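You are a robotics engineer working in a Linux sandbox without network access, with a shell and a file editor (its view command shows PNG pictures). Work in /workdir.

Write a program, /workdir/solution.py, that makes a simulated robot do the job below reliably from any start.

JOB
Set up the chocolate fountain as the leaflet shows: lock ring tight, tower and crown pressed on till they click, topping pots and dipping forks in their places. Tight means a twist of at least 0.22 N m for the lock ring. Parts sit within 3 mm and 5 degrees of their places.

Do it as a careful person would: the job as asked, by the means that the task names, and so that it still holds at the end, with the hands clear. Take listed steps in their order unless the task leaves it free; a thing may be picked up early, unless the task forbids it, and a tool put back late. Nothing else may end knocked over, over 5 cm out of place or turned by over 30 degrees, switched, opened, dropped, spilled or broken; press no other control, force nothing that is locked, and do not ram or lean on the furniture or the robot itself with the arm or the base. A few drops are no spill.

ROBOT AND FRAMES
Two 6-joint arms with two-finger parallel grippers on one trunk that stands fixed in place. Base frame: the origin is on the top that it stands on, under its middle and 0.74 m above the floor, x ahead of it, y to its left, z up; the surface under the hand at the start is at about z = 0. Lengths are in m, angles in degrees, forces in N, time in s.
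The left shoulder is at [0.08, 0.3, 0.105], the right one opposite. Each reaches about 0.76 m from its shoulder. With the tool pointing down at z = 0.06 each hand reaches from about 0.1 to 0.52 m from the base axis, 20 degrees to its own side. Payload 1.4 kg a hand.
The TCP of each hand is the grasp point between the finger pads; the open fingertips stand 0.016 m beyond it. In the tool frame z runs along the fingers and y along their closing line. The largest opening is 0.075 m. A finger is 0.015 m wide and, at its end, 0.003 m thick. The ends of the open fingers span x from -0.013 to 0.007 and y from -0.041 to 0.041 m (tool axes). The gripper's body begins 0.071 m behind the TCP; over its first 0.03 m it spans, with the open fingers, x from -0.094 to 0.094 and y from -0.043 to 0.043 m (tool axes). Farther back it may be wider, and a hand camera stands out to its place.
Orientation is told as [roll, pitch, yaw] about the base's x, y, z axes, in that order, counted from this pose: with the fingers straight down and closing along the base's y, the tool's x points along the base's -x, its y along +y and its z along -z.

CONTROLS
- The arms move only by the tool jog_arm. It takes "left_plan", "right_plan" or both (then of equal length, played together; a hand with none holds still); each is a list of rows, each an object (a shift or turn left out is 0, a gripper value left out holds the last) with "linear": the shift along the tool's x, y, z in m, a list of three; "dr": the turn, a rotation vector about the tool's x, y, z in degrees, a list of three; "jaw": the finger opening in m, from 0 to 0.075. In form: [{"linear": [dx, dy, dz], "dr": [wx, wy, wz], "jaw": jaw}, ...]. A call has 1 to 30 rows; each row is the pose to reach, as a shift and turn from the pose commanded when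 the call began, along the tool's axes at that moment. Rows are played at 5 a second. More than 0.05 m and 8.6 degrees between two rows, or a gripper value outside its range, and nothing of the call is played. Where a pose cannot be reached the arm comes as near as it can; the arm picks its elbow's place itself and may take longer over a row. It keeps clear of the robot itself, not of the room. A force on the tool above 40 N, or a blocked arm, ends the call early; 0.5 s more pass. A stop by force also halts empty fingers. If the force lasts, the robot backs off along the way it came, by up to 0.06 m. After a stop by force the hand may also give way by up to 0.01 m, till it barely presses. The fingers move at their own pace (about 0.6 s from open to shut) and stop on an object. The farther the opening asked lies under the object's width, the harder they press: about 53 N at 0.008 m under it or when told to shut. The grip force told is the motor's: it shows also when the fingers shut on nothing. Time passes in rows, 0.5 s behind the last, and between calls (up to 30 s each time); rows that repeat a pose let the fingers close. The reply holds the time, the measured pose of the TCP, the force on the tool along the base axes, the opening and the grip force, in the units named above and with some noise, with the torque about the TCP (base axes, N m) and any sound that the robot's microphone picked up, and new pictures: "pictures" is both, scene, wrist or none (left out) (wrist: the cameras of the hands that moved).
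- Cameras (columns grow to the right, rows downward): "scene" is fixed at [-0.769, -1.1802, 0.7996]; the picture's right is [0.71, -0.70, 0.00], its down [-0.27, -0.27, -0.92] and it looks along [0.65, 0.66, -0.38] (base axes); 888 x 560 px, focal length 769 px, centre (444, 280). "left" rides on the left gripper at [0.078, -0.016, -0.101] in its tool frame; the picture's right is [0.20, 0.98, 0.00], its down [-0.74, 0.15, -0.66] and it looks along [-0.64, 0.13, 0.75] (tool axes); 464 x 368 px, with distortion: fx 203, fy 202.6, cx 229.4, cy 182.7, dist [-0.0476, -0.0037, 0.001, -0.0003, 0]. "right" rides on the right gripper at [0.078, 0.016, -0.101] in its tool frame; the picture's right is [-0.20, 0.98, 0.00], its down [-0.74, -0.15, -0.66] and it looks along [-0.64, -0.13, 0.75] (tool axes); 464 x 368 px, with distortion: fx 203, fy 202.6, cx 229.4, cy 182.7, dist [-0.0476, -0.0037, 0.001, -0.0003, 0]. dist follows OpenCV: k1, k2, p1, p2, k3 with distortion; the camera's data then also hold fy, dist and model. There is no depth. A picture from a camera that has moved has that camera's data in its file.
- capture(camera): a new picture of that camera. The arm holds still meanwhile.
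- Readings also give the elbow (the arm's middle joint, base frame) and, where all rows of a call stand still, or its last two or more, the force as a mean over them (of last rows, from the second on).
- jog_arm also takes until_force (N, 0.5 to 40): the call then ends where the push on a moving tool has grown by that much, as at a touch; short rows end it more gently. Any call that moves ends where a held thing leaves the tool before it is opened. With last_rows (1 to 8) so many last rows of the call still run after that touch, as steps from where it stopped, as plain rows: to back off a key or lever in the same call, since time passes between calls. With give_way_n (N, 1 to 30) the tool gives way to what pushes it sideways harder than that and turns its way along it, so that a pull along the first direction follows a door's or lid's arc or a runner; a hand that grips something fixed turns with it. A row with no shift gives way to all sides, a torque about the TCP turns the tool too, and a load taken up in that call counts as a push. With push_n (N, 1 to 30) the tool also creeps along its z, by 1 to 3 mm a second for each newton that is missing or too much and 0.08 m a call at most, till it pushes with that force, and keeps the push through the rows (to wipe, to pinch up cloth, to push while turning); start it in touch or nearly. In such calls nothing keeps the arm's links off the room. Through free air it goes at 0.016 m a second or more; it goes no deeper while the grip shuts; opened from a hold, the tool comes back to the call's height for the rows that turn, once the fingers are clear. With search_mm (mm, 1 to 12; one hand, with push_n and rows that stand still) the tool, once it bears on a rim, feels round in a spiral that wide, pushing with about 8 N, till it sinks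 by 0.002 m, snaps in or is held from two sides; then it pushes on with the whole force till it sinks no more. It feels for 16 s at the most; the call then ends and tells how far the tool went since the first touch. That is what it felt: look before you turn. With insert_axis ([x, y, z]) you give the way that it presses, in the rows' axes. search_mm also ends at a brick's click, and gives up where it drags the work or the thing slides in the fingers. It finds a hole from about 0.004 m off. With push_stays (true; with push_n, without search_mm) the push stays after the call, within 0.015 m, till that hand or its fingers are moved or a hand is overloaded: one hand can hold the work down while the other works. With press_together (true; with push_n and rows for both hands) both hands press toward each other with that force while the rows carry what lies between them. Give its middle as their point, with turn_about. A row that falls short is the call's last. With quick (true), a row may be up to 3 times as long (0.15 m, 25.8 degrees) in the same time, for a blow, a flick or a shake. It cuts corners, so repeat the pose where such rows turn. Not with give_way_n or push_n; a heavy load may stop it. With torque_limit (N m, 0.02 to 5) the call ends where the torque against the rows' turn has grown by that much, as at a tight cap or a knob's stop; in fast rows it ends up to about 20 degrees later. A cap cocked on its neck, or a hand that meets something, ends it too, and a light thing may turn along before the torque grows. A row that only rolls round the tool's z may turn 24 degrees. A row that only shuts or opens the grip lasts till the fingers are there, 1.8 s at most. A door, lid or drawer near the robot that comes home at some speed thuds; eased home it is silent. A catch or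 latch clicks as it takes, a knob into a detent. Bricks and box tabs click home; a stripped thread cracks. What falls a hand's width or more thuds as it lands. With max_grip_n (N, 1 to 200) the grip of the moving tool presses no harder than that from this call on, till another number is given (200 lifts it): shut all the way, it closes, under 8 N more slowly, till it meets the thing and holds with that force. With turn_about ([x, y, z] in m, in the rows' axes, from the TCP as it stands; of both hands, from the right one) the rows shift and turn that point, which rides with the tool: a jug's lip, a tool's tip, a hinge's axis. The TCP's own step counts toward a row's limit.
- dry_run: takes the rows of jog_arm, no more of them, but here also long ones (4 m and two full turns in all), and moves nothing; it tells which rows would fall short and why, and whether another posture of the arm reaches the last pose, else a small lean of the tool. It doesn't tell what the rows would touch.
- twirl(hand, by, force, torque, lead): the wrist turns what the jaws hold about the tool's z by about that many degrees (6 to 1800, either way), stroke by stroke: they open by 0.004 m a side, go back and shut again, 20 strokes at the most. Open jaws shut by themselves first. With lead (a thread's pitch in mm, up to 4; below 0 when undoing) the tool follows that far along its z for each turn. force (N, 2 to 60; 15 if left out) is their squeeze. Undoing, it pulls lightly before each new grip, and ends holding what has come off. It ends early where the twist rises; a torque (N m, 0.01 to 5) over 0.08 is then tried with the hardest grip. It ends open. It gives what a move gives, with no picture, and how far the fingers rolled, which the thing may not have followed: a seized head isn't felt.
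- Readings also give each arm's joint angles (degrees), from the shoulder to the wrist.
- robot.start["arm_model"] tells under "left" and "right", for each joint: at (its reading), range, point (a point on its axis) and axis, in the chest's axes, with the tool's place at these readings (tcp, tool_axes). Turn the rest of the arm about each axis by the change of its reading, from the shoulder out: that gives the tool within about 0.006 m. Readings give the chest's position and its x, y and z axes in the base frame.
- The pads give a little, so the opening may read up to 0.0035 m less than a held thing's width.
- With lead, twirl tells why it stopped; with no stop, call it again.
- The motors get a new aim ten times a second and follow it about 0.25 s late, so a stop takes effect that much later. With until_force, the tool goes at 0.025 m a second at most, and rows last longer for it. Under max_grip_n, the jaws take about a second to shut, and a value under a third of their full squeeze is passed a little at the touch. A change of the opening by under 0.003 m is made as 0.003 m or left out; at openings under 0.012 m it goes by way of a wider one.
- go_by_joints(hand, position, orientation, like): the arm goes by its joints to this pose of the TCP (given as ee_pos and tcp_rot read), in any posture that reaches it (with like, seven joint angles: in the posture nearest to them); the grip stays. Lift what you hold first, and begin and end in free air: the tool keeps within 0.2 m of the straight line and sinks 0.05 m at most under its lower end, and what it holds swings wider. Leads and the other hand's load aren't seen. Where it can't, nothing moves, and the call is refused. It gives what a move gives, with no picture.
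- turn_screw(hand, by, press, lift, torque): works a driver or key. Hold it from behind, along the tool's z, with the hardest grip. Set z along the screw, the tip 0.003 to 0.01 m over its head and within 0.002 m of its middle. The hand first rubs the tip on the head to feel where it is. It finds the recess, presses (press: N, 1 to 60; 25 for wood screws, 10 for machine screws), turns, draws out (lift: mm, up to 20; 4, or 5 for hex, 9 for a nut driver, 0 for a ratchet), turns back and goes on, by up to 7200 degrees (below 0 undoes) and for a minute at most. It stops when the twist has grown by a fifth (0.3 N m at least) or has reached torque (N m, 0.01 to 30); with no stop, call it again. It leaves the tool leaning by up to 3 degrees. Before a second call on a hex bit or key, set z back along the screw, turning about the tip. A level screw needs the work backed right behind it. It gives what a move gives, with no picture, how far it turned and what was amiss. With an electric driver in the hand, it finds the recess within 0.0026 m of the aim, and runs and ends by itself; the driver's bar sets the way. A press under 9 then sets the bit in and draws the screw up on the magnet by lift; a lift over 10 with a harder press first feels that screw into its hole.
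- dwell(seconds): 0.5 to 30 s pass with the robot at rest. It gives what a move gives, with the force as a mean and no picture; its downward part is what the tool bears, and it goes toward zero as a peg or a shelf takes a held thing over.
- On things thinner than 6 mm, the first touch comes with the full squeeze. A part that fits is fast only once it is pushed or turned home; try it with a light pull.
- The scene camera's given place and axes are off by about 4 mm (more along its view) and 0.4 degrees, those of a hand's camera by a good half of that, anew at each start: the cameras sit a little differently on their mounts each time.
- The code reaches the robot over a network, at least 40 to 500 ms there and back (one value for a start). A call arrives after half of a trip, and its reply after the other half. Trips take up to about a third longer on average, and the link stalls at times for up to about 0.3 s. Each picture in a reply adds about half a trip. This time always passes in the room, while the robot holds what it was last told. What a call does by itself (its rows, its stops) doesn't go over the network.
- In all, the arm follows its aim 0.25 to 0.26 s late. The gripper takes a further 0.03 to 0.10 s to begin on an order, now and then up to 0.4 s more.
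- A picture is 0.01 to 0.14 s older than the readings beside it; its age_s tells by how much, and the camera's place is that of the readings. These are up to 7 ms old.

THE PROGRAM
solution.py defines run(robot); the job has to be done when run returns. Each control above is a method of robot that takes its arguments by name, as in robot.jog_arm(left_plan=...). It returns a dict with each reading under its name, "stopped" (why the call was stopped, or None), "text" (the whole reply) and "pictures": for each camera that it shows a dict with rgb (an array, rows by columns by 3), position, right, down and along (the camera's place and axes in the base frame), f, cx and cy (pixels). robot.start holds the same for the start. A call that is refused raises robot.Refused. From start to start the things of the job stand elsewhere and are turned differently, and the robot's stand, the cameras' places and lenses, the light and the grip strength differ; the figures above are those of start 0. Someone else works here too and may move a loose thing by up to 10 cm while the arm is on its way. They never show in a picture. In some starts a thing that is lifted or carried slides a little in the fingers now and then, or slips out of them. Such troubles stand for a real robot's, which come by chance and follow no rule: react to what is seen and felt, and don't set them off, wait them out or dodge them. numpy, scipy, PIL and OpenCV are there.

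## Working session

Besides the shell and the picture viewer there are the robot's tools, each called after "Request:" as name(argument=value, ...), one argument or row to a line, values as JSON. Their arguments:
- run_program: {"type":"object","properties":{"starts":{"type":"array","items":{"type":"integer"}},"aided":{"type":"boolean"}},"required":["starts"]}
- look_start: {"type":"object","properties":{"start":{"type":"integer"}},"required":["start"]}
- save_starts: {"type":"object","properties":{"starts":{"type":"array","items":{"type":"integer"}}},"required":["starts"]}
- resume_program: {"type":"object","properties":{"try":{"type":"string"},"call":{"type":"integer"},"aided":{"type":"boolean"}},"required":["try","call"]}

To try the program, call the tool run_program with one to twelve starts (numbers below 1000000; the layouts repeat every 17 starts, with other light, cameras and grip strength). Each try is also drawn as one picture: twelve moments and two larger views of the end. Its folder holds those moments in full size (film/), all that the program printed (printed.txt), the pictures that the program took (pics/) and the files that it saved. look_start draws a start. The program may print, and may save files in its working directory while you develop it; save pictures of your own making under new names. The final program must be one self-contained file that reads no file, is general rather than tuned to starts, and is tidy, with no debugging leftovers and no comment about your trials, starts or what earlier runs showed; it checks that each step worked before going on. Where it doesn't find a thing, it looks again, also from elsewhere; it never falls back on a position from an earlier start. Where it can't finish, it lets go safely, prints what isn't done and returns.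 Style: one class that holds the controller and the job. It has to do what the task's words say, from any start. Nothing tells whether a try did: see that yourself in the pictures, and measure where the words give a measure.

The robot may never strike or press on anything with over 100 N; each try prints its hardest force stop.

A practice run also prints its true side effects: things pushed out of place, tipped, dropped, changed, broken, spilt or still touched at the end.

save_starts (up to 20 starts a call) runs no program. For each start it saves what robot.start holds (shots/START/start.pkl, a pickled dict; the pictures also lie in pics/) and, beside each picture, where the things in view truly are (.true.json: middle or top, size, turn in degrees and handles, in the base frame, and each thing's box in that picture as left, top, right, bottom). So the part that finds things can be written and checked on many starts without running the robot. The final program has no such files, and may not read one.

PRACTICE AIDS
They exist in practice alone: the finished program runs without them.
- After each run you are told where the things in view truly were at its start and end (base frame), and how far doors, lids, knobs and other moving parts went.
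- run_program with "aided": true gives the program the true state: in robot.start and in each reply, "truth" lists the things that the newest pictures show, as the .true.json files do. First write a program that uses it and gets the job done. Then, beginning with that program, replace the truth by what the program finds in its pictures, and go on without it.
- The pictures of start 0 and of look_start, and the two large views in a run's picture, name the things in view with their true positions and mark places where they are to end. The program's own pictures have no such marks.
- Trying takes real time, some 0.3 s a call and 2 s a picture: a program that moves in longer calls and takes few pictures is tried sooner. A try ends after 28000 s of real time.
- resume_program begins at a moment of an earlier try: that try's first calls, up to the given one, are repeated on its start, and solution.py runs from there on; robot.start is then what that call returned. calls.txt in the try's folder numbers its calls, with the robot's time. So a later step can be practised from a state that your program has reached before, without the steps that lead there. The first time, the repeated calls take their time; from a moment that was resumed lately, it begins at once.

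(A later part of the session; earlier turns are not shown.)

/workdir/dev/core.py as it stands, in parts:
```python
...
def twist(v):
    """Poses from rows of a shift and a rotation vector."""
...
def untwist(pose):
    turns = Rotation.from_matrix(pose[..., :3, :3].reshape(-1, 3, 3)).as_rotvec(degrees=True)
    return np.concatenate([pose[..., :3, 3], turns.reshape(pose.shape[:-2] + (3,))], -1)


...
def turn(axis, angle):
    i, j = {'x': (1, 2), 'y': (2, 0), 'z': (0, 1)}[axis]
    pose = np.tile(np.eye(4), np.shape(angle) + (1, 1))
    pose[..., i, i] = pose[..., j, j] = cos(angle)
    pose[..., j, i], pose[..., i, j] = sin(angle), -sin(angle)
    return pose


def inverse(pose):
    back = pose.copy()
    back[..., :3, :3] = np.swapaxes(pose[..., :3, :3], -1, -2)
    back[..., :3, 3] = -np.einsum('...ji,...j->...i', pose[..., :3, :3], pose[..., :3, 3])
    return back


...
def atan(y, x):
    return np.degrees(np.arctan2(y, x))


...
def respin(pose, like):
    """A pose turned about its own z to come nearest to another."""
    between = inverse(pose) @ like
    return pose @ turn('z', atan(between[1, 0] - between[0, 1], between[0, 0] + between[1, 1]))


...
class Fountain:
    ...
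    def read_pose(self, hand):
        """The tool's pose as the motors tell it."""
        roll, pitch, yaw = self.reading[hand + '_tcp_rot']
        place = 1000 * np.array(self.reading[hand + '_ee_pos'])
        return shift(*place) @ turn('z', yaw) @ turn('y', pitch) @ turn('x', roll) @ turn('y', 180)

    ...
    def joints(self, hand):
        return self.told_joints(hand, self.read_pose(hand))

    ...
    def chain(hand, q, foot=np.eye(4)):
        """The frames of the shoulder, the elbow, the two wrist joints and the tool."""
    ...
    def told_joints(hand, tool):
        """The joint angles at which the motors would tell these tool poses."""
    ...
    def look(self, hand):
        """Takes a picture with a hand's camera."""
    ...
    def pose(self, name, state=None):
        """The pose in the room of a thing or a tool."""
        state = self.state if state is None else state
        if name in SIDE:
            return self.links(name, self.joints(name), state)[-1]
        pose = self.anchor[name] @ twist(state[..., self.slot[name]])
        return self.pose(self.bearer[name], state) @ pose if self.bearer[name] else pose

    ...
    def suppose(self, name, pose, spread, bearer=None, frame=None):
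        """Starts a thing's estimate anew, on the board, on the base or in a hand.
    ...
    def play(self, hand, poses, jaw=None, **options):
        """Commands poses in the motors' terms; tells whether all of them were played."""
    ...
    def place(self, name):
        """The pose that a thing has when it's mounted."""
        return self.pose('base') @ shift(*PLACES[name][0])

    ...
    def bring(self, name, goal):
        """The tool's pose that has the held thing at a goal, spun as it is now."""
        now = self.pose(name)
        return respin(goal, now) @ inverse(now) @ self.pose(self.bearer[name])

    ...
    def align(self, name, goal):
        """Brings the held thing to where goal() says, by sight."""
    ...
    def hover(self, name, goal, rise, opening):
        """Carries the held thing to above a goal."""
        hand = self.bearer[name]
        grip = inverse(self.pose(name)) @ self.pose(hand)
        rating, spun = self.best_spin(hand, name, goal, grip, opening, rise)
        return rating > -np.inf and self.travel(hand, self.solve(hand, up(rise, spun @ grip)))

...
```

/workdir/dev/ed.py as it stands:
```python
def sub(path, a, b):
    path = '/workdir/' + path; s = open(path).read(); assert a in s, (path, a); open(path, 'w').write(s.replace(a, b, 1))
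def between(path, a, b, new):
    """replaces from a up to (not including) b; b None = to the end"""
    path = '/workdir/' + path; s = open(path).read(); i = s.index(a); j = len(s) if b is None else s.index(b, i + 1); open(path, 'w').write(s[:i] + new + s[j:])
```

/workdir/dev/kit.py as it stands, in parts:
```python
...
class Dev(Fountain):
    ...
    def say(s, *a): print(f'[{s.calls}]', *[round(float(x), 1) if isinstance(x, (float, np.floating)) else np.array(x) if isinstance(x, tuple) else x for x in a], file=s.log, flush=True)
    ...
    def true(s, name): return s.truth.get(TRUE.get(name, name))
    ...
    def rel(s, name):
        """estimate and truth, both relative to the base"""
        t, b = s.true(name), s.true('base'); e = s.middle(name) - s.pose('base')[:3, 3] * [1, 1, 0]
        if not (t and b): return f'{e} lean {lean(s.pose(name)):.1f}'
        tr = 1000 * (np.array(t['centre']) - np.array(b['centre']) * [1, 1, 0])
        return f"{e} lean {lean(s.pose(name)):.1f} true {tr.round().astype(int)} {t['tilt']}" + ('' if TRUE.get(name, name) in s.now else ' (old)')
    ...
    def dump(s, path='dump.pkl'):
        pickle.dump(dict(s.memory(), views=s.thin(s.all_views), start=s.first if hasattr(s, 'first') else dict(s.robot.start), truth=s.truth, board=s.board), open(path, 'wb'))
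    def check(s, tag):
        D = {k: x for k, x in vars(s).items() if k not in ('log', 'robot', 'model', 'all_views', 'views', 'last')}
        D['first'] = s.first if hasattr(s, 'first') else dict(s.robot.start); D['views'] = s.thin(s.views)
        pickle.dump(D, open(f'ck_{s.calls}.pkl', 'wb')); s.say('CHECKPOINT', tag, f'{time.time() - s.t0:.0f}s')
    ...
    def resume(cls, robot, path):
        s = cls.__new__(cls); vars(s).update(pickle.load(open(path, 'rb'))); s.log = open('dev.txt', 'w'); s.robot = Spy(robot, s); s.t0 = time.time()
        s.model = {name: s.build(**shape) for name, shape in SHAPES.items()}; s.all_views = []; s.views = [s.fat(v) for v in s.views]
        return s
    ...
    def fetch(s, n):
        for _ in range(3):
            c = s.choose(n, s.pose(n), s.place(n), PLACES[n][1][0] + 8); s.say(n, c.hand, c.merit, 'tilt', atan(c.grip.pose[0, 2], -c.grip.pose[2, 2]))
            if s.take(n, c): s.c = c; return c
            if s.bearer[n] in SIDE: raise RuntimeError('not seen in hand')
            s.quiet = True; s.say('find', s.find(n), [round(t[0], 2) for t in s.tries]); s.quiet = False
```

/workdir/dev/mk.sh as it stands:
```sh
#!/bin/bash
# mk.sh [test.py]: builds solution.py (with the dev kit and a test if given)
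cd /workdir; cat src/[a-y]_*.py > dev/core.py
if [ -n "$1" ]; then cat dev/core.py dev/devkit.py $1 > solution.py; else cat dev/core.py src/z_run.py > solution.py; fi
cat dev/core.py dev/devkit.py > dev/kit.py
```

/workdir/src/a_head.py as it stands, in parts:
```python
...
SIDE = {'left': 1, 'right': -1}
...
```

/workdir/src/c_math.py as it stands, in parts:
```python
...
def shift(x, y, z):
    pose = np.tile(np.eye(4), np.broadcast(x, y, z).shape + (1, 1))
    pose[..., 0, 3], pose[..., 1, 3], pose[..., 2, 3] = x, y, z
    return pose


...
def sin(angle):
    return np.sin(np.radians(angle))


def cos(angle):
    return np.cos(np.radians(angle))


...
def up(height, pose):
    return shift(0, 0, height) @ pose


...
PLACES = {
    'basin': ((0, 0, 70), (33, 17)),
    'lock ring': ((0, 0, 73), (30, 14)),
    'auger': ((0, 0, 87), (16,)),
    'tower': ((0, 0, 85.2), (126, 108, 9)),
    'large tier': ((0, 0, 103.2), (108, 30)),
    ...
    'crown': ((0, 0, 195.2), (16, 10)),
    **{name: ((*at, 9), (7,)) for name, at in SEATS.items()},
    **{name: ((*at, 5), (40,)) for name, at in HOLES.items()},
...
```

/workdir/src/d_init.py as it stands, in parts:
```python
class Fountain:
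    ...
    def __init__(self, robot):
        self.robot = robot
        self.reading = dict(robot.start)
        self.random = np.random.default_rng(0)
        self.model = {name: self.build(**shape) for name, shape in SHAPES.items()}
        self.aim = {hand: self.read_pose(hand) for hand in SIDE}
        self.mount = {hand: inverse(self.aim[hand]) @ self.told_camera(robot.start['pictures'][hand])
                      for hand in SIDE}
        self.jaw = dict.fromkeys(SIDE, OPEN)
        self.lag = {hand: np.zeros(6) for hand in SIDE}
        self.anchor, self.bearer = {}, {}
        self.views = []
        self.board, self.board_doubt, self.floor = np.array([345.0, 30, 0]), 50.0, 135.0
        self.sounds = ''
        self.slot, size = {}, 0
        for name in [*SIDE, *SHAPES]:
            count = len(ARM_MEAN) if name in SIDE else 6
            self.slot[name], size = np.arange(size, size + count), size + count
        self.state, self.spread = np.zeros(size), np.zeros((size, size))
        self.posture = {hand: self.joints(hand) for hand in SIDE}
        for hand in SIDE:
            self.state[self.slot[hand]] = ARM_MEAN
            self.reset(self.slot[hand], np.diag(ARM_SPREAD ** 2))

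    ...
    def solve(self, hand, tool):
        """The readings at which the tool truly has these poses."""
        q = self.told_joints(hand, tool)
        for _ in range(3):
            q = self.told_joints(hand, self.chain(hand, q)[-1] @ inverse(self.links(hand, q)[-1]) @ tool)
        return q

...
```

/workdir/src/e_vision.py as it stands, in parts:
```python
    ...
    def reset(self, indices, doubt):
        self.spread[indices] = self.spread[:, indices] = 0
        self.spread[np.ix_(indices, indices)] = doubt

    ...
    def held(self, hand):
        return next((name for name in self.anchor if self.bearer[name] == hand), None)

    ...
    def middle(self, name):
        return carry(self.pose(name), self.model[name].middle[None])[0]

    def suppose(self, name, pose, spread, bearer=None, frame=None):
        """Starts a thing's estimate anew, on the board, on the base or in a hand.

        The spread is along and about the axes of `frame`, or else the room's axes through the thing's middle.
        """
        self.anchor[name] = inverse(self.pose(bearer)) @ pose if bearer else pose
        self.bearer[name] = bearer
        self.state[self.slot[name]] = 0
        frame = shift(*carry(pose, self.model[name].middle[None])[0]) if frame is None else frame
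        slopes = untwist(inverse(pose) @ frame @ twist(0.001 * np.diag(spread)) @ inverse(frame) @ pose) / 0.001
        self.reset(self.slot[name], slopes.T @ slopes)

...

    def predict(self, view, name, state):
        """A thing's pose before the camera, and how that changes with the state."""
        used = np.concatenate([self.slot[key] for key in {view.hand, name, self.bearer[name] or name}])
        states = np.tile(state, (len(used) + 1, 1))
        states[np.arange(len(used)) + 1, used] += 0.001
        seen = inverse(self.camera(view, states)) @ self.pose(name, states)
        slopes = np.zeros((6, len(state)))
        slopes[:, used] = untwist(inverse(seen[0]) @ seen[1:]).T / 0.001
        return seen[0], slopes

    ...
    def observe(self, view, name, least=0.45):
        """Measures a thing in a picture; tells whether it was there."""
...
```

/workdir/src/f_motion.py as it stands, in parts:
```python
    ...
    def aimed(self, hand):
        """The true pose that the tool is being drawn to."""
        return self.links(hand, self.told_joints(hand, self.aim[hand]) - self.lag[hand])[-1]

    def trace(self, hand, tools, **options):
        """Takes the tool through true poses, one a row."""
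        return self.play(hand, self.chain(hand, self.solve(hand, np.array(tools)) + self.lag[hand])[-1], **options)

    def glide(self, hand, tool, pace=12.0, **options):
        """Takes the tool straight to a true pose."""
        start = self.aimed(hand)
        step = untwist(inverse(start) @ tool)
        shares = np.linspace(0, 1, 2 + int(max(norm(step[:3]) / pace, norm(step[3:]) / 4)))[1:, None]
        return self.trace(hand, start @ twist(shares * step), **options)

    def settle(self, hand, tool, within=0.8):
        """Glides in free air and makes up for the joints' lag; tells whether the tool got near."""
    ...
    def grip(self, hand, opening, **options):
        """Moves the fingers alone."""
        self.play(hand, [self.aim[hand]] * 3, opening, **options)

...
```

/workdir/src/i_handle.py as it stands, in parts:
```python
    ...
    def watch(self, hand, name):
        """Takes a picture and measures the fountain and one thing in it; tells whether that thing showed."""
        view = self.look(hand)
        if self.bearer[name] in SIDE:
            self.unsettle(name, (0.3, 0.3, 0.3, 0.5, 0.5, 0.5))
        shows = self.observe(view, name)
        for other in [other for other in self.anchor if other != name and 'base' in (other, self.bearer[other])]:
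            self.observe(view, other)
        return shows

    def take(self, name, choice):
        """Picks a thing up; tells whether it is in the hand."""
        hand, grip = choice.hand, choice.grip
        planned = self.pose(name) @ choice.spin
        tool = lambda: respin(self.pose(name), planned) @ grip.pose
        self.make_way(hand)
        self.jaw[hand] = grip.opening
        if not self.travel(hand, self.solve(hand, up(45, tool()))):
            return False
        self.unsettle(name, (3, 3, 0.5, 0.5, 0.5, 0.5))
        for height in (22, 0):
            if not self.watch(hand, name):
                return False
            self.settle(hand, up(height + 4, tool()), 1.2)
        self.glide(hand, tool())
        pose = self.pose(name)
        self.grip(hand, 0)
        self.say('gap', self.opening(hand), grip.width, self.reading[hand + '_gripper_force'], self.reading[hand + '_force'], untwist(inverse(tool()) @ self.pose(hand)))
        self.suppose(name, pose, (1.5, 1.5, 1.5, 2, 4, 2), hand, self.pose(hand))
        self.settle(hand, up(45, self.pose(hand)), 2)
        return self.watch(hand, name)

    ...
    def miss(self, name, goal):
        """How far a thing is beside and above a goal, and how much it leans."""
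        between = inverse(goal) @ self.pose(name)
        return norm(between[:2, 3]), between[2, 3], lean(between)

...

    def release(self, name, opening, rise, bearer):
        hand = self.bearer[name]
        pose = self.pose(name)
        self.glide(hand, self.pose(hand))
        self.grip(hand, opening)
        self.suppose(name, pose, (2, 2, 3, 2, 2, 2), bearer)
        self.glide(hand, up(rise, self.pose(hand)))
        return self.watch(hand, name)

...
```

```bash
cd /workdir/dev && cat > x5.py <<'E'
def run(robot):
    d = Dev.resume(robot, '/workdir/runs/023_start0/ck_329.pkl'); n = 'tower'; h = 'right'
    try:
        q0 = d.joints(h); T = d.chain(h, q0)[-1]; d.say('q', q0); a0 = d.told_joints(h, d.aim[h])
        def J(q):
            T = d.chain(h, q)[-1]; S = untwist(inverse(T) @ d.chain(h, q + 0.01 * np.eye(6))[-1]) / 0.01
            return np.c_[S[:, :3] @ T[:3, :3].T / 1000 * 57.3, S[:, 3:] @ T[:3, :3].T]
        C = np.array([0.7, 0.7, 0.7, 2, 4, 6]); L, U = [], []
        for w in ((0, 0, -4, 0, 0, 0), (0, 0, -8, 0, 0, 0), (2, 0, -8, 0, 0, 0), (-2, 0, -8, 0, 0, 0), (0, 2, -8, 0, 0, 0), (0, -2, -8, 0, 0, 0), (0, 0, -8, .3, 0, 0), (0, 0, -8, -.3, 0, 0), (0, 0, -8, 0, .3, 0), (0, 0, -8, 0, -.3, 0), (0, 0, -12, 0, 0, 0), (0, 0, -16, 0, 0, 0), (0, 0, -20, 0, 0, 0), (0, 0, -24, 0, 0, 0), (0, 0, -12, 0, 0, 0), (0, 0, 0, 0, 0, 0)):
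            a = a0 + C * (J(q0) @ w); d.play(h, [d.chain(h, a)[-1]] * 3); r = d.last; q = d.joints(h)
            tau = -J(q) @ np.r_[r['right_force'], r['right_moment']]; L.append(a - q); U.append(tau)
            d.say(w[:5], r['right_force'], r['right_moment'], untwist(inverse(T) @ d.read_pose(h)))
        L, U = np.array(L), np.array(U)
        for j in range(6): p = np.polyfit(L[:, j], U[:, j], 1); d.say(j, str(round(1 / p[0], 2)), 'range', np.ptp(U[:, j]), 'res', str(round((np.polyval(p, L[:, j]) - U[:, j]).std(), 2)))
        d.watch(h, n); d.say('rel', d.release(n, 56, 30, 'base'), d.miss(n, d.place(n))); d.check('pressed')
    finally: d.dump()
E
python - <<'E'
from ed import *
sub('src/i_handle.py', '''    def release(self, name, opening, rise, bearer):
        hand = self.bearer[name]
''', '''    def release(self, name, opening, rise, bearer, hand=None):
        hand = hand or self.bearer[name]
''')
sub('dev/x5.py', "56, 30, 'base')", "56, 30, 'base', h)")
E
./mk.sh dev/x5.py
```

```text
(no output)
```

Request:
resume_program(
  try="023_start0",
  call=329,
  aided=true,
)

```text
start 0: the program ran to its end; ended at 740 s after 21 calls; force stops 0; side effects: none; picture: runs/024_start0/film.png
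truly, at the start (base frame, m): fountain base middle [0.227, 0.022, 0.06], turned -105.0 degrees; fountain basin middle [0.277, 0.324, 0.023], turned 47.0 degrees; auger middle [0.41, -0.105, 0.07], turned -90.0 degrees; large tier middle [0.295, -0.225, 0.023], turned -90.0 degrees; medium tier middle [0.34, -0.346, 0.022], turned -90.0 degrees; small tier middle [0.405, -0.267, 0.021], turned -90.0 degrees; pink topping pot middle [0.483, 0.308, 0.024], turned -54.0 degrees; white topping pot middle [0.523, 0.441, 0.022], turned 40.0 degrees; red dipping fork middle [0.482, -0.372, 0.066], turned -90.0 degrees; teal dipping fork middle [0.482, -0.288, 0.066], turned -90.0 degrees; yellow dipping fork middle [0.482, -0.33, 0.066], turned -90.0 degrees; lock ring middle [0.47, 0.173, 0.019], turned -101.0 degrees; fountain tower middle [0.458, -0.152, 0.029], turned 97.0 degrees; fountain crown middle [0.438, 0.049, 0.019], turned 37.0 degrees; fork holder middle [0.482, -0.33, 0.023], turned 0.0 degrees; pink t-shirt middle [0.316, -0.529, 0.032], its own corners (two of the hem, then the upper outer ends) [[0.32, -0.608, 0.001], [0.312, -0.536, 0.001], [0.414, -0.48, 0.001], [0.239, -0.584, 0.001]], the middle of its top edge [0.338, -0.445, 0.005], 20% lying open
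truly, at the end (base frame, m): fountain base middle [0.227, 0.022, 0.06], turned -105.0 degrees; fountain basin middle [0.228, 0.023, 0.093], turned -25.0 degrees; auger middle [0.227, 0.023, 0.158], turned -99.0 degrees; large tier middle [0.295, -0.225, 0.023], turned -90.0 degrees; medium tier middle [0.34, -0.346, 0.022], turned -90.0 degrees; small tier middle [0.405, -0.267, 0.021], turned -90.0 degrees; pink topping pot middle [0.483, 0.308, 0.024], turned -54.0 degrees; white topping pot middle [0.525, 0.441, 0.022], turned 40.0 degrees; red dipping fork middle [0.482, -0.372, 0.066], turned -90.0 degrees; teal dipping fork middle [0.482, -0.288, 0.066], turned -90.0 degrees; yellow dipping fork middle [0.482, -0.33, 0.066], turned -90.0 degrees; lock ring middle [0.227, 0.022, 0.092], turned -152.0 degrees; fountain tower middle [0.227, 0.022, 0.155], turned 171.0 degrees; fountain crown middle [0.438, 0.049, 0.019], turned 37.0 degrees; fountain board middle [0.345, 0.03, 0.012], turned -90.0 degrees; leaflet middle [0.627, 0.03, 0.133], turned -90.0 degrees
```

```bash
cd /workdir && W=600 dev/log
```

```text
/workdir/runs/024_start0
[329] q [61.4 15.3 66.6 79.5 88.3 -9.8]
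[330] [0 0 -4 0 0] [0.4, 0.7, 4.6] [0.0, 0.01, -0.01] [0.4 0.1 0.4 -0. 0.1 -0.1]
[331] [0 0 -8 0 0] [-0.4, 0.4, 7.5] [0.0, 0.08, 0.01] [0.4 0.2 0.7 -0.1 0.2 -0. ]
[332] [2 0 -8 0 0] [-0.6, -1.4, 6.4] [0.05, 0.16, -0.02] [0.2 -1.6 1. 0.1 0.2 0.3]
[333] [-2 0 -8 0 0] [0.8, -0.5, 6.7] [0.01, -0.02, 0.02] [-0.2 1.1 0.9 -0.4 0.2 -0. ]
[334] [0 2 -8 0 0] [0.6, 2.3, 9.4] [-0.04, 0.04, 0.02] [-0.6 1.1 0.9 -0.3 0.1 -0.2]
[335] [0 -2 -8 0 0] [-0.3, 0.5, 8.0] [0.04, 0.07, -0.03] [0.7 -0.7 0.9 0.1 -0.2 0. ]
[336] [0. 0. -8. 0.3 0. ] [0.3, -0.3, 5.6] [0.0, 0.02, 0.0] [-0.3 0.8 1.1 -0.2 -0.2 0. ]
[337] [0. 0. -8. -0.3 0. ] [-0.2, -2.2, 6.4] [0.07, 0.11, 0.0] [-0.2 -0.1 1.1 0. 0. 0.1]
[338] [0. 0. -8. 0. 0.3] [0.2, -1.0, 6.5] [-0.01, -0.02, -0.03] [-0.1 0.2 1.2 -0.3 -0.1 0.3]
[339] [0. 0. -8. 0. -0.3] [0.9, 1.7, 8.3] [0.13, 0.16, 0.04] [-0.5 -0.1 1.1 -0. -0. -0.1]
[340] [0 0 -12 0 0] [-0.2, -0.6, 11.1] [-0.03, 0.07, 0.01] [0.1 -0.1 1.4 -0.2 -0.1 0. ]
[341] [0 0 -16 0 0] [-0.5, -0.9, 14.8] [0.0, 0.07, -0.05] [-0.1 -0.2 2.2 -0.2 0.1 0.1]
[342] !! jog_arm None {'heard': 'snap'}
[342] [0 0 -20 0 0] [-1.3, -0.9, 16.6] [0.17, 0.06, -0.05] [0.8 -0.1 3.1 -0.2 0. 0.2]
[343] [0 0 -24 0 0] [-2.2, -3.3, 21.7] [0.08, 0.05, -0.05] [1. 0.1 3.3 -0.2 0.2 0.3]
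[344] [0 0 -12 0 0] [-1.2, -3.7, 6.7] [0.22, -0.06, -0.09] [0.7 -0.1 2.7 -0.3 0. 0.3]
[345] [0 0 0 0 0] [-1.1, -1.7, -0.8] [0.23, -0.04, -0.06] [0.3 -0.3 1.5 -0.3 0.2 0.4]
[345] 0 2.56 range 0.6 res 0.18
[345] 1 0.81 range 7.7 res 0.42
[345] 2 0.72 range 5.6 res 0.53
[345] 3 -9.3 range 1.3 res 0.34
[345] 4 7.73 range 0.4 res 0.09
[345] 5 10.44 range 0.2 res 0.04
[346] r tower: ok 0.61 n325 s12 [-0.5 0.3 154.7] lean 0.8 true [0 1 155] 0
[350] r tower: ok 0.71 n362 s0 [0.3 0.8 153.1] lean 0.5 true [0 0 155] 0
[350] rel True [1.4 -0.3 0.5]
[350] CHECKPOINT pressed 80s
```

```bash
cd /workdir/dev && python - <<'E'
from ed import *
between('src/f_motion.py', '    def trace(', '    def glide(', '''    def trace(self, hand, tools, push=0.0, **options):
        """Takes the tool through true poses, one a row, while it bears straight down with `push` newtons."""
        q = self.solve(hand, np.array(tools))
        heights = self.chain(hand, q[:, None] + np.vstack([np.zeros(6), 0.01 * np.eye(6)]))[-1][..., 2, 3]
        levers = np.degrees(heights[:, 1:] - heights[:, :1]) / 10
        give = -GIVE * levers * np.reshape(push, (-1, 1))
        self.give[hand] = give[-1]
        return self.play(hand, self.chain(hand, q + self.lag[hand] + give)[-1], **options)

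''')
sub('src/f_motion.py', "self.told_joints(hand, self.aim[hand]) - self.lag[hand])[-1]", "self.told_joints(hand, self.aim[hand]) - self.lag[hand] - self.give[hand])[-1]")
sub('src/d_init.py', "        self.anchor, self.bearer", "        self.give = {hand: np.zeros(6) for hand in SIDE}\n        self.anchor, self.bearer")
sub('src/a_head.py', "MAST =", "GIVE = np.array([0.75, 0.78, 0.75, 2, 4, 6])  # degrees per N m\nMAST =")
between('src/c_math.py', "    'auger': ((0, 0, 87)", "    **{name: ((*at, 9)", '''    'auger': ((0, 0, 88), (15,)),
    'tower': ((0, 0, 87), (125, 107, 8)),
    'large tier': ((0, 0, 105), (107, 30)),
    'medium tier': ((0, 0, 137), (75, 30)),
    'small tier': ((0, 0, 169), (43, 25)),
    'crown': ((0, 0, 197), (15, 10)),
''')
E
cat > x5.py <<'E'
def run(robot):
    d = Dev.resume(robot, '/workdir/runs/024_start0/ck_350.pkl'); d.give = {hand: np.zeros(6) for hand in SIDE}
    try:
        n = 'large tier'; gates = PLACES[n][1]
        d.suppose('tower', d.place('tower'), (.3, .3, .5, .3, .3, 0), 'base')
        c = d.fetch(n); h = c.hand; d.check('taken')
        d.say('hover', d.hover(n, d.place(n), gates[0] + 15, c.grip.opening))
        for g in gates: d.say(d.align(n, lambda: up(g + 5, d.place(n))))
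        d.check('above')
        for off in ((0, 0), (2, 0), (0, 2), (-2, 0), (0, -2)):
            G = shift(*off, 0) @ d.place(n)
            d.settle(h, d.bring(n, up(35, G)), 0.6); d.look(h); d.say('offset', off, d.miss(n, d.place(n)), d.rel(n))
            T = d.bring(n, up(22, G)); d.glide(h, T, 3); d.look(h); d.say('down', d.miss(n, d.place(n)), d.reading[h + '_force'], d.rel(n))
            if d.miss(n, d.place(n))[1] > 26:
                T = d.pose(h)
                for r in (1, 2, 3, 4, 6):
                    a = np.arange(1, 13) * 30.; d.trace(h, shift(r * cos(a), r * sin(a), 0) @ T, push=4); d.look(h)
                    d.say('spiral', r, d.miss(n, d.place(n)), d.reading[h + '_force'], d.rel(n))
                    if d.pose(h)[2, 3] < T[2, 3] - 3: break
            d.glide(h, up(36 - d.miss(n, d.place(n))[1], d.pose(h)), 3); d.watch(h, n)
    finally: d.dump()
E
./mk.sh dev/x5.py
```

```text
(no output)
```

Request:
resume_program(
  try="024_start0",
  call=350,
  aided=true,
)

```text
start 0: the program ran to its end; ended at 857 s after 82 calls; force stops 0; side effects: cf tier large is still touched; picture: runs/025_start0/film.png
truly, at the start (base frame, m): fountain base middle [0.227, 0.022, 0.06], turned -105.0 degrees; fountain basin middle [0.277, 0.324, 0.023], turned 47.0 degrees; auger middle [0.41, -0.105, 0.07], turned -90.0 degrees; large tier middle [0.295, -0.225, 0.023], turned -90.0 degrees; medium tier middle [0.34, -0.346, 0.022], turned -90.0 degrees; small tier middle [0.405, -0.267, 0.021], turned -90.0 degrees; pink topping pot middle [0.483, 0.308, 0.024], turned -54.0 degrees; white topping pot middle [0.523, 0.441, 0.022], turned 40.0 degrees; red dipping fork middle [0.482, -0.372, 0.066], turned -90.0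 degrees; teal dipping fork middle [0.482, -0.288, 0.066], turned -90.0 degrees; yellow dipping fork middle [0.482, -0.33, 0.066], turned -90.0 degrees; lock ring middle [0.47, 0.173, 0.019], turned -101.0 degrees; fountain tower middle [0.458, -0.152, 0.029], turned 97.0 degrees; fountain crown middle [0.438, 0.049, 0.019], turned 37.0 degrees; fork holder middle [0.482, -0.33, 0.023], turned 0.0 degrees; pink t-shirt middle [0.316, -0.529, 0.032], its own corners (two of the hem, then the upper outer ends) [[0.32, -0.608, 0.001], [0.312, -0.536, 0.001], [0.414, -0.48, 0.001], [0.239, -0.584, 0.001]], the middle of its top edge [0.338, -0.445, 0.005], 20% lying open
truly, at the end (base frame, m): fountain base middle [0.227, 0.023, 0.06], turned -105.0 degrees; fountain basin middle [0.228, 0.024, 0.093], turned -25.0 degrees; auger middle [0.228, 0.023, 0.158], turned -99.0 degrees; large tier middle [0.227, 0.02, 0.161], turned -45.0 degrees; medium tier middle [0.34, -0.346, 0.022], turned -90.0 degrees; small tier middle [0.405, -0.267, 0.021], turned -90.0 degrees; white topping pot middle [0.525, 0.441, 0.022], turned 40.0 degrees; red dipping fork middle [0.482, -0.372, 0.066], turned -90.0 degrees; teal dipping fork middle [0.482, -0.288, 0.066], turned -90.0 degrees; yellow dipping fork middle [0.482, -0.33, 0.066], turned -90.0 degrees; lock ring middle [0.227, 0.023, 0.092], turned -152.0 degrees; fountain tower middle [0.227, 0.023, 0.155], turned 171.0 degrees; fountain crown middle [0.438, 0.049, 0.019], turned 37.0 degrees; fountain board middle [0.345, 0.03, 0.012], turned -90.0 degrees; leaflet middle [0.627, 0.03, 0.133], turned -90.0 degrees; red checked napkin middle [0.343, 0.563, 0.02], its own corners [[0.238, 0.586, 0.001], [0.293, 0.512, 0.001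], [0.304, 0.483, 0.001], [0.455, 0.633, 0.001]], 26% lying open
```

```bash
cd /workdir && dev/log | sed 's/large tier/L/'
```

```text
/workdir/runs/025_start0
[350] L right 13.8 tilt 50.0
[352] r L: ok 0.83 n306 s1 [67.5 -248.3 22.8] lean 0.4 true [68 -247 23] 0
[354] r L: ok 0.74 n333 s2 [67. -247.9 22.5] lean 0.6 true [68 -247 23] 0
[358] gap 46.5 47.2 52.8 [-1.2, 0.2, -0.1] [-1.4 0. 0.9 -0. -0.2 0.1]
[362] r L: ok 0.79 n249 s0 [67.1 -248.2 69.7] lean 1.3 true [69 -247 69] 1
[362] CHECKPOINT taken 27s
[363] hover True
[368] r L: ok 0.74 n251 s2 [0.6 0.6 240.3] lean 0.2 true [2 2 240] 1
[368] align 0.1 0.4 0.4 [0.1 -0.1 239.9] lean 0.4 true [2 2 240] 1
[368] True
[370] r L: ok 0.69 n224 s1 [0.2 0.1 162.5] lean 0.3 true [1 2 162] 1
[370] align 1.0 -0.4 0.3 [0.2 1. 162.1] lean 0.3 true [1 2 162] 1
[374] r L: ok 0.70 n223 s4 [-0.5 0.3 162.2] lean 0.2 true [1 1 162] 1
[374] align 0.2 -0.6 0.3 [-0.2 0.1 161.9] lean 0.3 true [1 1 162] 1
[374] True
[374] CHECKPOINT above 58s
[376] offset [0 0] [0.1 34.5 0.3] [-0.1 0.1 162. ] lean 0.3 true [1 1 162] 1
[378] down [2.7 29.4 1. ] [0.1, 0.7, 1.6] [1.6 1.9 156.9] lean 1.0 true [2 3 157] 1
[380] spiral 1 [2.8 28.9 1.1] [-1.1, -1.2, 4.2] [1.8 1.8 156.4] lean 1.1 true [2 3 157] 1
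[382] spiral 2 [2.9 29. 1.2] [-2.2, -1.2, 3.2] [2. 1.7 156.5] lean 1.2 true [2 2 157] 1
[384] spiral 3 [3. 28.3 1.1] [-2.0, -3.7, 3.5] [1.9 2. 155.8] lean 1.1 true [2 2 157] 3
[386] spiral 4 [2.8 27.7 1.1] [-3.0, -3.5, 1.9] [1.8 1.8 155.2] lean 1.1 true [1 1 156] 5
[388] spiral 6 [1. 16.4 1.2] [-3.3, -2.5, -1.1] [1.2 -0.1 143.9] lean 1.3 true [0 -1 145] 7
[390] r L: NO 0.62 n197 s60 [1. 1. 164.2] lean 0.9 true [1 0 164] 7
[393] offset [2 0] [2.2 35.2 0.2] [2.1 0.6 162.7] lean 0.2 true [3 -1 163] 6
[395] down [2.7 29.7 0.7] [-1.3, -0.1, 2.8] [2.1 1.4 157.2] lean 0.7 true [3 0 158] 6
[397] spiral 1 [2.6 27.1 0.6] [-0.6, -0.2, 2.6] [1.5 2.1 154.6] lean 0.6 true [1 1 156] 6
[399] spiral 2 [3. 27.2 0.9] [-2.0, -1.8, 2.2] [1.9 2.2 154.7] lean 0.9 true [1 1 156] 6
[401] spiral 3 [3.1 27.1 1.1] [-2.2, -3.3, 2.2] [2. 2.2 154.6] lean 1.1 true [1 1 156] 6
[403] spiral 4 [0.5 16.7 1.5] [-2.3, -1.2, -0.3] [0.8 -0.2 144.2] lean 1.5 true [0 -1 145] 8
[405] r L: NO 0.69 n196 s46 [1.2 0.1 162.8] lean 1.2 true [1 -1 163] 8
[409] offset [0 2] [1.9 34.6 0.2] [0.3 1.9 162.1] lean 0.2 true [2 0 163] 7
[411] down [1.3 21.9 0.4] [-0.4, 0.6, -0.7] [-0.3 1.2 149.4] lean 0.4 true [1 -1 150] 6
[413] r L: NO 0.67 n195 s50 [-0.5 1. 161.6] lean 0.5 true [1 -1 162] 6
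[418] offset [-2 0] [2.4 34.9 0.3] [-2.2 -0.9 162.4] lean 0.3 true [-1 -3 163] 7
[420] down [2.1 23.3 0.1] [2.2, 1.5, 1.4] [-1.5 1.4 150.8] lean 0.0 true [-1 -1 151] 6
[422] r L: NO 0.76 n209 s44 [-1.5 1.1 163.3] lean 0.1 true [-1 0 164] 6
[426] offset [0 -2] [2.5 35.2 0.2] [0.1 -2.5 162.7] lean 0.2 true [0 -4 163] 7
[428] down [1.4 28.2 1.6] [-0.8, 0.2, 0.4] [0.6 0.8 155.7] lean 1.6 true [1 -1 156] 5
[430] spiral 1 [0.7 18.2 0.6] [-1.3, 1.5, -0.8] [0.5 -0.4 145.7] lean 0.6 true [0 -1 146] 6
[432] r L: NO 0.74 n206 s42 [-0.2 -1.2 161. ] lean 0.6 true [0 -3 161] 6
```

```bash
cd /workdir/dev && python - <<'E'
from ed import *
between('src/e_vision.py', '    def suppose(', '    def predict(', '''    def suppose(self, name, pose, spread, bearer=None):
        """Starts a thing's estimate anew, on the board, on the base or in a hand."""
        self.anchor[name] = inverse(self.pose(bearer)) @ pose if bearer else pose
        self.bearer[name] = bearer
        self.state[self.slot[name]] = 0
        self.reset(self.slot[name], 0)
        self.unsettle(name, spread)

    def unsettle(self, name, spread):
        """Widens the doubt about a thing: along and about the room's axes, or the tool's if it's held."""
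        frame = self.pose(self.bearer[name]) @ shift(0, 0, 10) if self.bearer[name] in SIDE else shift(*self.middle(name))
        frame = inverse(self.pose(name)) @ frame
        slopes = untwist(frame @ twist(0.001 * np.diag(spread)) @ inverse(frame)) / 0.001
        self.spread[np.ix_(self.slot[name], self.slot[name])] += slopes.T @ slopes

''')
sub('src/i_handle.py', "(1.5, 1.5, 1.5, 2, 4, 2), hand, self.pose(hand))", "(1.5, 1.5, 1.5, 2, 4, 2), hand)")
sub('src/i_handle.py', '''            self.unsettle(name, (0.3, 0.3, 0.3, 0.5, 0.5, 0.5))
        shows = self.observe(view, name)
''', '''            self.unsettle(name, (0.3, 0.1, 0.3, 0.3, 1, 0.3))
        shows = self.observe(view, name)
        if not shows and self.bearer[name] in SIDE:
            self.unsettle(name, (4, 1, 4, 3, 10, 3))
            shows = self.observe(view, name)
''')
E
cat > x5.py <<'E'
def run(robot):
    d = Dev.resume(robot, '/workdir/runs/025_start0/ck_374.pkl'); n = 'large tier'; h = 'right'; d.quiet = True; rng = np.random.default_rng(3)
    rise = lambda: d.miss(n, d.place(n))[1]
    try:
        for k in range(24):
            m = 'ABCD'[k % 4]
            if k % 4 == 0: off = (0.6, 1.2, 1.8)[k // 4 % 3] * np.array([cos(k * 27.), sin(k * 27.)])
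            G = respin(shift(*off, 0) @ d.place(n), d.pose(n)); grip = inverse(d.pose(n)) @ d.pose(h)
            G = G @ turn('z', atan(-grip[0, 1], grip[1, 1])); grip = turn('z', -atan(-grip[0, 1], grip[1, 1])) @ grip
            tip = lambda r, a, e=0: up(r, G) @ shift(e, 0, 17) @ turn('y', a) @ shift(0, 0, -17) @ grip
            t0 = d.last['time_s'] if k else 0
            if m == 'B':
                d.settle(h, tip(36, 6, 1), 0.8)
                d.trace(h, [tip(r, 6, 1) for r in (34, 32, 31, 30)] + [tip(30, 6, e) for e in (0, -1, -2)] + [tip(29, a, -1.5) for a in (5, 4, 3, 2, 1)] + [tip(28, 0, 0), tip(27, 0, 0)], push=np.r_[np.zeros(4), np.full(3, 1.), np.full(7, 2.)])
            else:
                d.settle(h, tip(32, 0), 0.8)
                if m == 'A': d.trace(h, [tip(r, 0) for r in (31, 30, 29.5, 29.5, 29.5, 29.5, 29.5)], push=[0, 0, 1, 2, 4, 6, 6])
                if m == 'C':
                    d.glide(h, tip(30, 0)); d.play(h, [d.aim[h]] * 2, push_n=8, search_mm=4, insert_axis=(-d.aim[h][2, :3]).tolist()); d.aim[h] = d.read_pose(h)
                if m == 'D':
                    a = np.arange(28) * 50.; r = np.linspace(0, 4, 28); d.trace(h, [tip(30.5, 0), tip(30, 0)] + list(shift(r * cos(a), r * sin(a), 0) @ tip(29.5, 0)), push=1.2)
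            res = rise(); f = d.reading[h + '_force']; d.look(h); tr = d.true(n)
            d.glide(h, up(37 - rise(), d.pose(h)), 4); ok = d.watch(h, n)
            d.say(m, off, 'IN ' if res < 27 else 'out', res, f, 'true z', tr['centre'][2] * 1000, 'tilt', tr['tilt'], 'grip', atan(grip[0, 2], -grip[2, 2]), ok, d.last['time_s'] - t0)
    finally: d.dump()
E
./mk.sh dev/x5.py
```

```text
(no output)
```

Request:
resume_program(
  try="025_start0",
  call=374,
  aided=true,
)

```text
start 0: the program crashed; ended at 782 s after 6 calls; force stops 0; side effects: cf tier large is still touched; picture: runs/026_start0/film.png
truly, at the start (base frame, m): fountain base middle [0.227, 0.022, 0.06], turned -105.0 degrees; fountain basin middle [0.277, 0.324, 0.023], turned 47.0 degrees; auger middle [0.41, -0.105, 0.07], turned -90.0 degrees; large tier middle [0.295, -0.225, 0.023], turned -90.0 degrees; medium tier middle [0.34, -0.346, 0.022], turned -90.0 degrees; small tier middle [0.405, -0.267, 0.021], turned -90.0 degrees; pink topping pot middle [0.483, 0.308, 0.024], turned -54.0 degrees; white topping pot middle [0.523, 0.441, 0.022], turned 40.0 degrees; red dipping fork middle [0.482, -0.372, 0.066], turned -90.0 degrees; teal dipping fork middle [0.482, -0.288, 0.066], turned -90.0 degrees; yellow dipping fork middle [0.482, -0.33, 0.066], turned -90.0 degrees; lock ring middle [0.47, 0.173, 0.019], turned -101.0 degrees; fountain tower middle [0.458, -0.152, 0.029], turned 97.0 degrees; fountain crown middle [0.438, 0.049, 0.019], turned 37.0 degrees; fork holder middle [0.482, -0.33, 0.023], turned 0.0 degrees; pink t-shirt middle [0.316, -0.529, 0.032], its own corners (two of the hem, then the upper outer ends) [[0.32, -0.608, 0.001],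 [0.312, -0.536, 0.001], [0.414, -0.48, 0.001], [0.239, -0.584, 0.001]], the middle of its top edge [0.338, -0.445, 0.005], 20% lying open
truly, at the end (base frame, m): fountain base middle [0.227, 0.022, 0.06], turned -105.0 degrees; fountain basin middle [0.228, 0.023, 0.093], turned -25.0 degrees; auger middle [0.227, 0.023, 0.158], turned -99.0 degrees; large tier middle [0.227, 0.021, 0.163], turned -50.0 degrees; medium tier middle [0.34, -0.346, 0.022], turned -90.0 degrees; small tier middle [0.405, -0.267, 0.021], turned -90.0 degrees; white topping pot middle [0.525, 0.441, 0.022], turned 40.0 degrees; red dipping fork middle [0.482, -0.372, 0.066], turned -90.0 degrees; teal dipping fork middle [0.482, -0.288, 0.066], turned -90.0 degrees; yellow dipping fork middle [0.482, -0.33, 0.066], turned -90.0 degrees; lock ring middle [0.227, 0.022, 0.092], turned -152.0 degrees; fountain tower middle [0.227, 0.022, 0.155], turned 171.0 degrees; fountain crown middle [0.438, 0.049, 0.019], turned 37.0 degrees; fountain board middle [0.345, 0.03, 0.012], turned -90.0 degrees; leaflet middle [0.627, 0.03, 0.133], turned -90.0 degrees; red checked napkin middle [0.343, 0.563, 0.02], its own corners [[0.238, 0.586, 0.001], [0.293, 0.512, 0.001], [0.304, 0.483, 0.001], [0.455, 0.633, 0.001]], 26% lying open
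Traceback (most recent call last):
  File "solution.py", line 1333, in run
    d.say(m, off, 'IN ' if res < 27 else 'out', res, f, 'true z', tr['centre'][2] * 1000, 'tilt', tr['tilt'], 'grip', atan(grip[0, 2], -grip[2, 2]), ok, d.last['time_s'] - t0)
                                                                                                                                                         ~~~~~~^^^^^^^^^^
KeyError: 'time_s'
```

```bash
cd /workdir && W=330 dev/log | sed 's/large tier/L/'
```

```text
/workdir/runs/026_start0
```

```bash
cd /workdir; ls; ls src dev runs; wc -l src/*.py; cat dev/mk.sh; cat dev/x5.py
```

```text
dev
pics
runs
shots
solution.py
src
start0
v
dev:
base0.pkl
base1.pkl
core.py
devkit.py
ed.py
err.pkl
fitshape.py
geo0.py
kin.py
kit.py
lay.py
lay2.py
lib0.py
lib1.py
log
mk.sh
off.py
sheet.py
show.py
t1.py
t10.py
t11.py
t12.py
t13.py
t2.py
t3.py
t4.py
t5.py
t6.py
t7.py
t8.py
t9.py
vis0.py
x1.py
x2.py
x3.py
x4.py
x5.py

runs:
002_start0
003_start0
004_start0
005_start0
006_start0
007_start4
007_start8
008_start3
009_start3
010_start0
011_start0
012_start10
012_start3
012_start8
013_start18
013_start23
013_start26
013_start31
013_start32
013_start33
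014_start0
014_start18
015_start0
016_start0
017_start0
018_start0
019_start0
020_start0
021_start0
022_start0
023_start0
024_start0
025_start0
026_start0

src:
a_head.py
b_shapes.py
c_math.py
d_init.py
e_vision.py
f_motion.py
g_find.py
h_plan.py
i_handle.py
   41 src/a_head.py
   46 src/b_shapes.py
  122 src/c_math.py
  218 src/d_init.py
  252 src/e_vision.py
  220 src/f_motion.py
  185 src/g_find.py
   40 src/h_plan.py
  113 src/i_handle.py
 1237 total
#!/bin/bash
# mk.sh [test.py]: builds solution.py (with the dev kit and a test if given)
cd /workdir; cat src/[a-y]_*.py > dev/core.py
if [ -n "$1" ]; then cat dev/core.py dev/devkit.py $1 > solution.py; else cat dev/core.py src/z_run.py > solution.py; fi
cat dev/core.py dev/devkit.py > dev/kit.py
def run(robot):
    d = Dev.resume(robot, '/workdir/runs/025_start0/ck_374.pkl'); n = 'large tier'; h = 'right'; d.quiet = True; rng = np.random.default_rng(3)
    rise = lambda: d.miss(n, d.place(n))[1]
    try:
        for k in range(24):
            m = 'ABCD'[k % 4]
            if k % 4 == 0: off = (0.6, 1.2, 1.8)[k // 4 % 3] * np.array([cos(k * 27.), sin(k * 27.)])
            G = respin(shift(*off, 0) @ d.place(n), d.pose(n)); grip = inverse(d.pose(n)) @ d.pose(h)
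            G = G @ turn('z', atan(-grip[0, 1], grip[1, 1])); grip = turn('z', -atan(-grip[0, 1], grip[1, 1])) @ grip
            tip = lambda r, a, e=0: up(r, G) @ shift(e, 0, 17) @ turn('y', a) @ shift(0, 0, -17) @ grip
            t0 = d.last['time_s'] if k else 0
            if m == 'B':
                d.settle(h, tip(36, 6, 1), 0.8)
                d.trace(h, [tip(r, 6, 1) for r in (34, 32, 31, 30)] + [tip(30, 6, e) for e in (0, -1, -2)] + [tip(29, a, -1.5) for a in (5, 4, 3, 2, 1)] + [tip(28, 0, 0), tip(27, 0, 0)], push=np.r_[np.zeros(4), np.full(3, 1.), np.full(7, 2.)])
            else:
                d.settle(h, tip(32, 0), 0.8)
                if m == 'A': d.trace(h, [tip(r, 0) for r in (31, 30, 29.5, 29.5, 29.5, 29.5, 29.5)], push=[0, 0, 1, 2, 4, 6, 6])
                if m == 'C':
                    d.glide(h, tip(30, 0)); d.play(h, [d.aim[h]] * 2, push_n=8, search_mm=4, insert_axis=(-d.aim[h][2, :3]).tolist()); d.aim[h] = d.read_pose(h)
                if m == 'D':
                    a = np.arange(28) * 50.; r = np.linspace(0, 4, 28); d.trace(h, [tip(30.5, 0), tip(30, 0)] + list(shift(r * cos(a), r * sin(a), 0) @ tip(29.5, 0)), push=1.2)
            res = rise(); f = d.reading[h + '_force']; d.look(h); tr = d.true(n)
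            d.glide(h, up(37 - rise(), d.pose(h)), 4); ok = d.watch(h, n)
            d.say(m, off, 'IN ' if res < 27 else 'out', res, f, 'true z', tr['centre'][2] * 1000, 'tilt', tr['tilt'], 'grip', atan(grip[0, 2], -grip[2, 2]), ok, d.last['time_s'] - t0)
    finally: d.dump()
```

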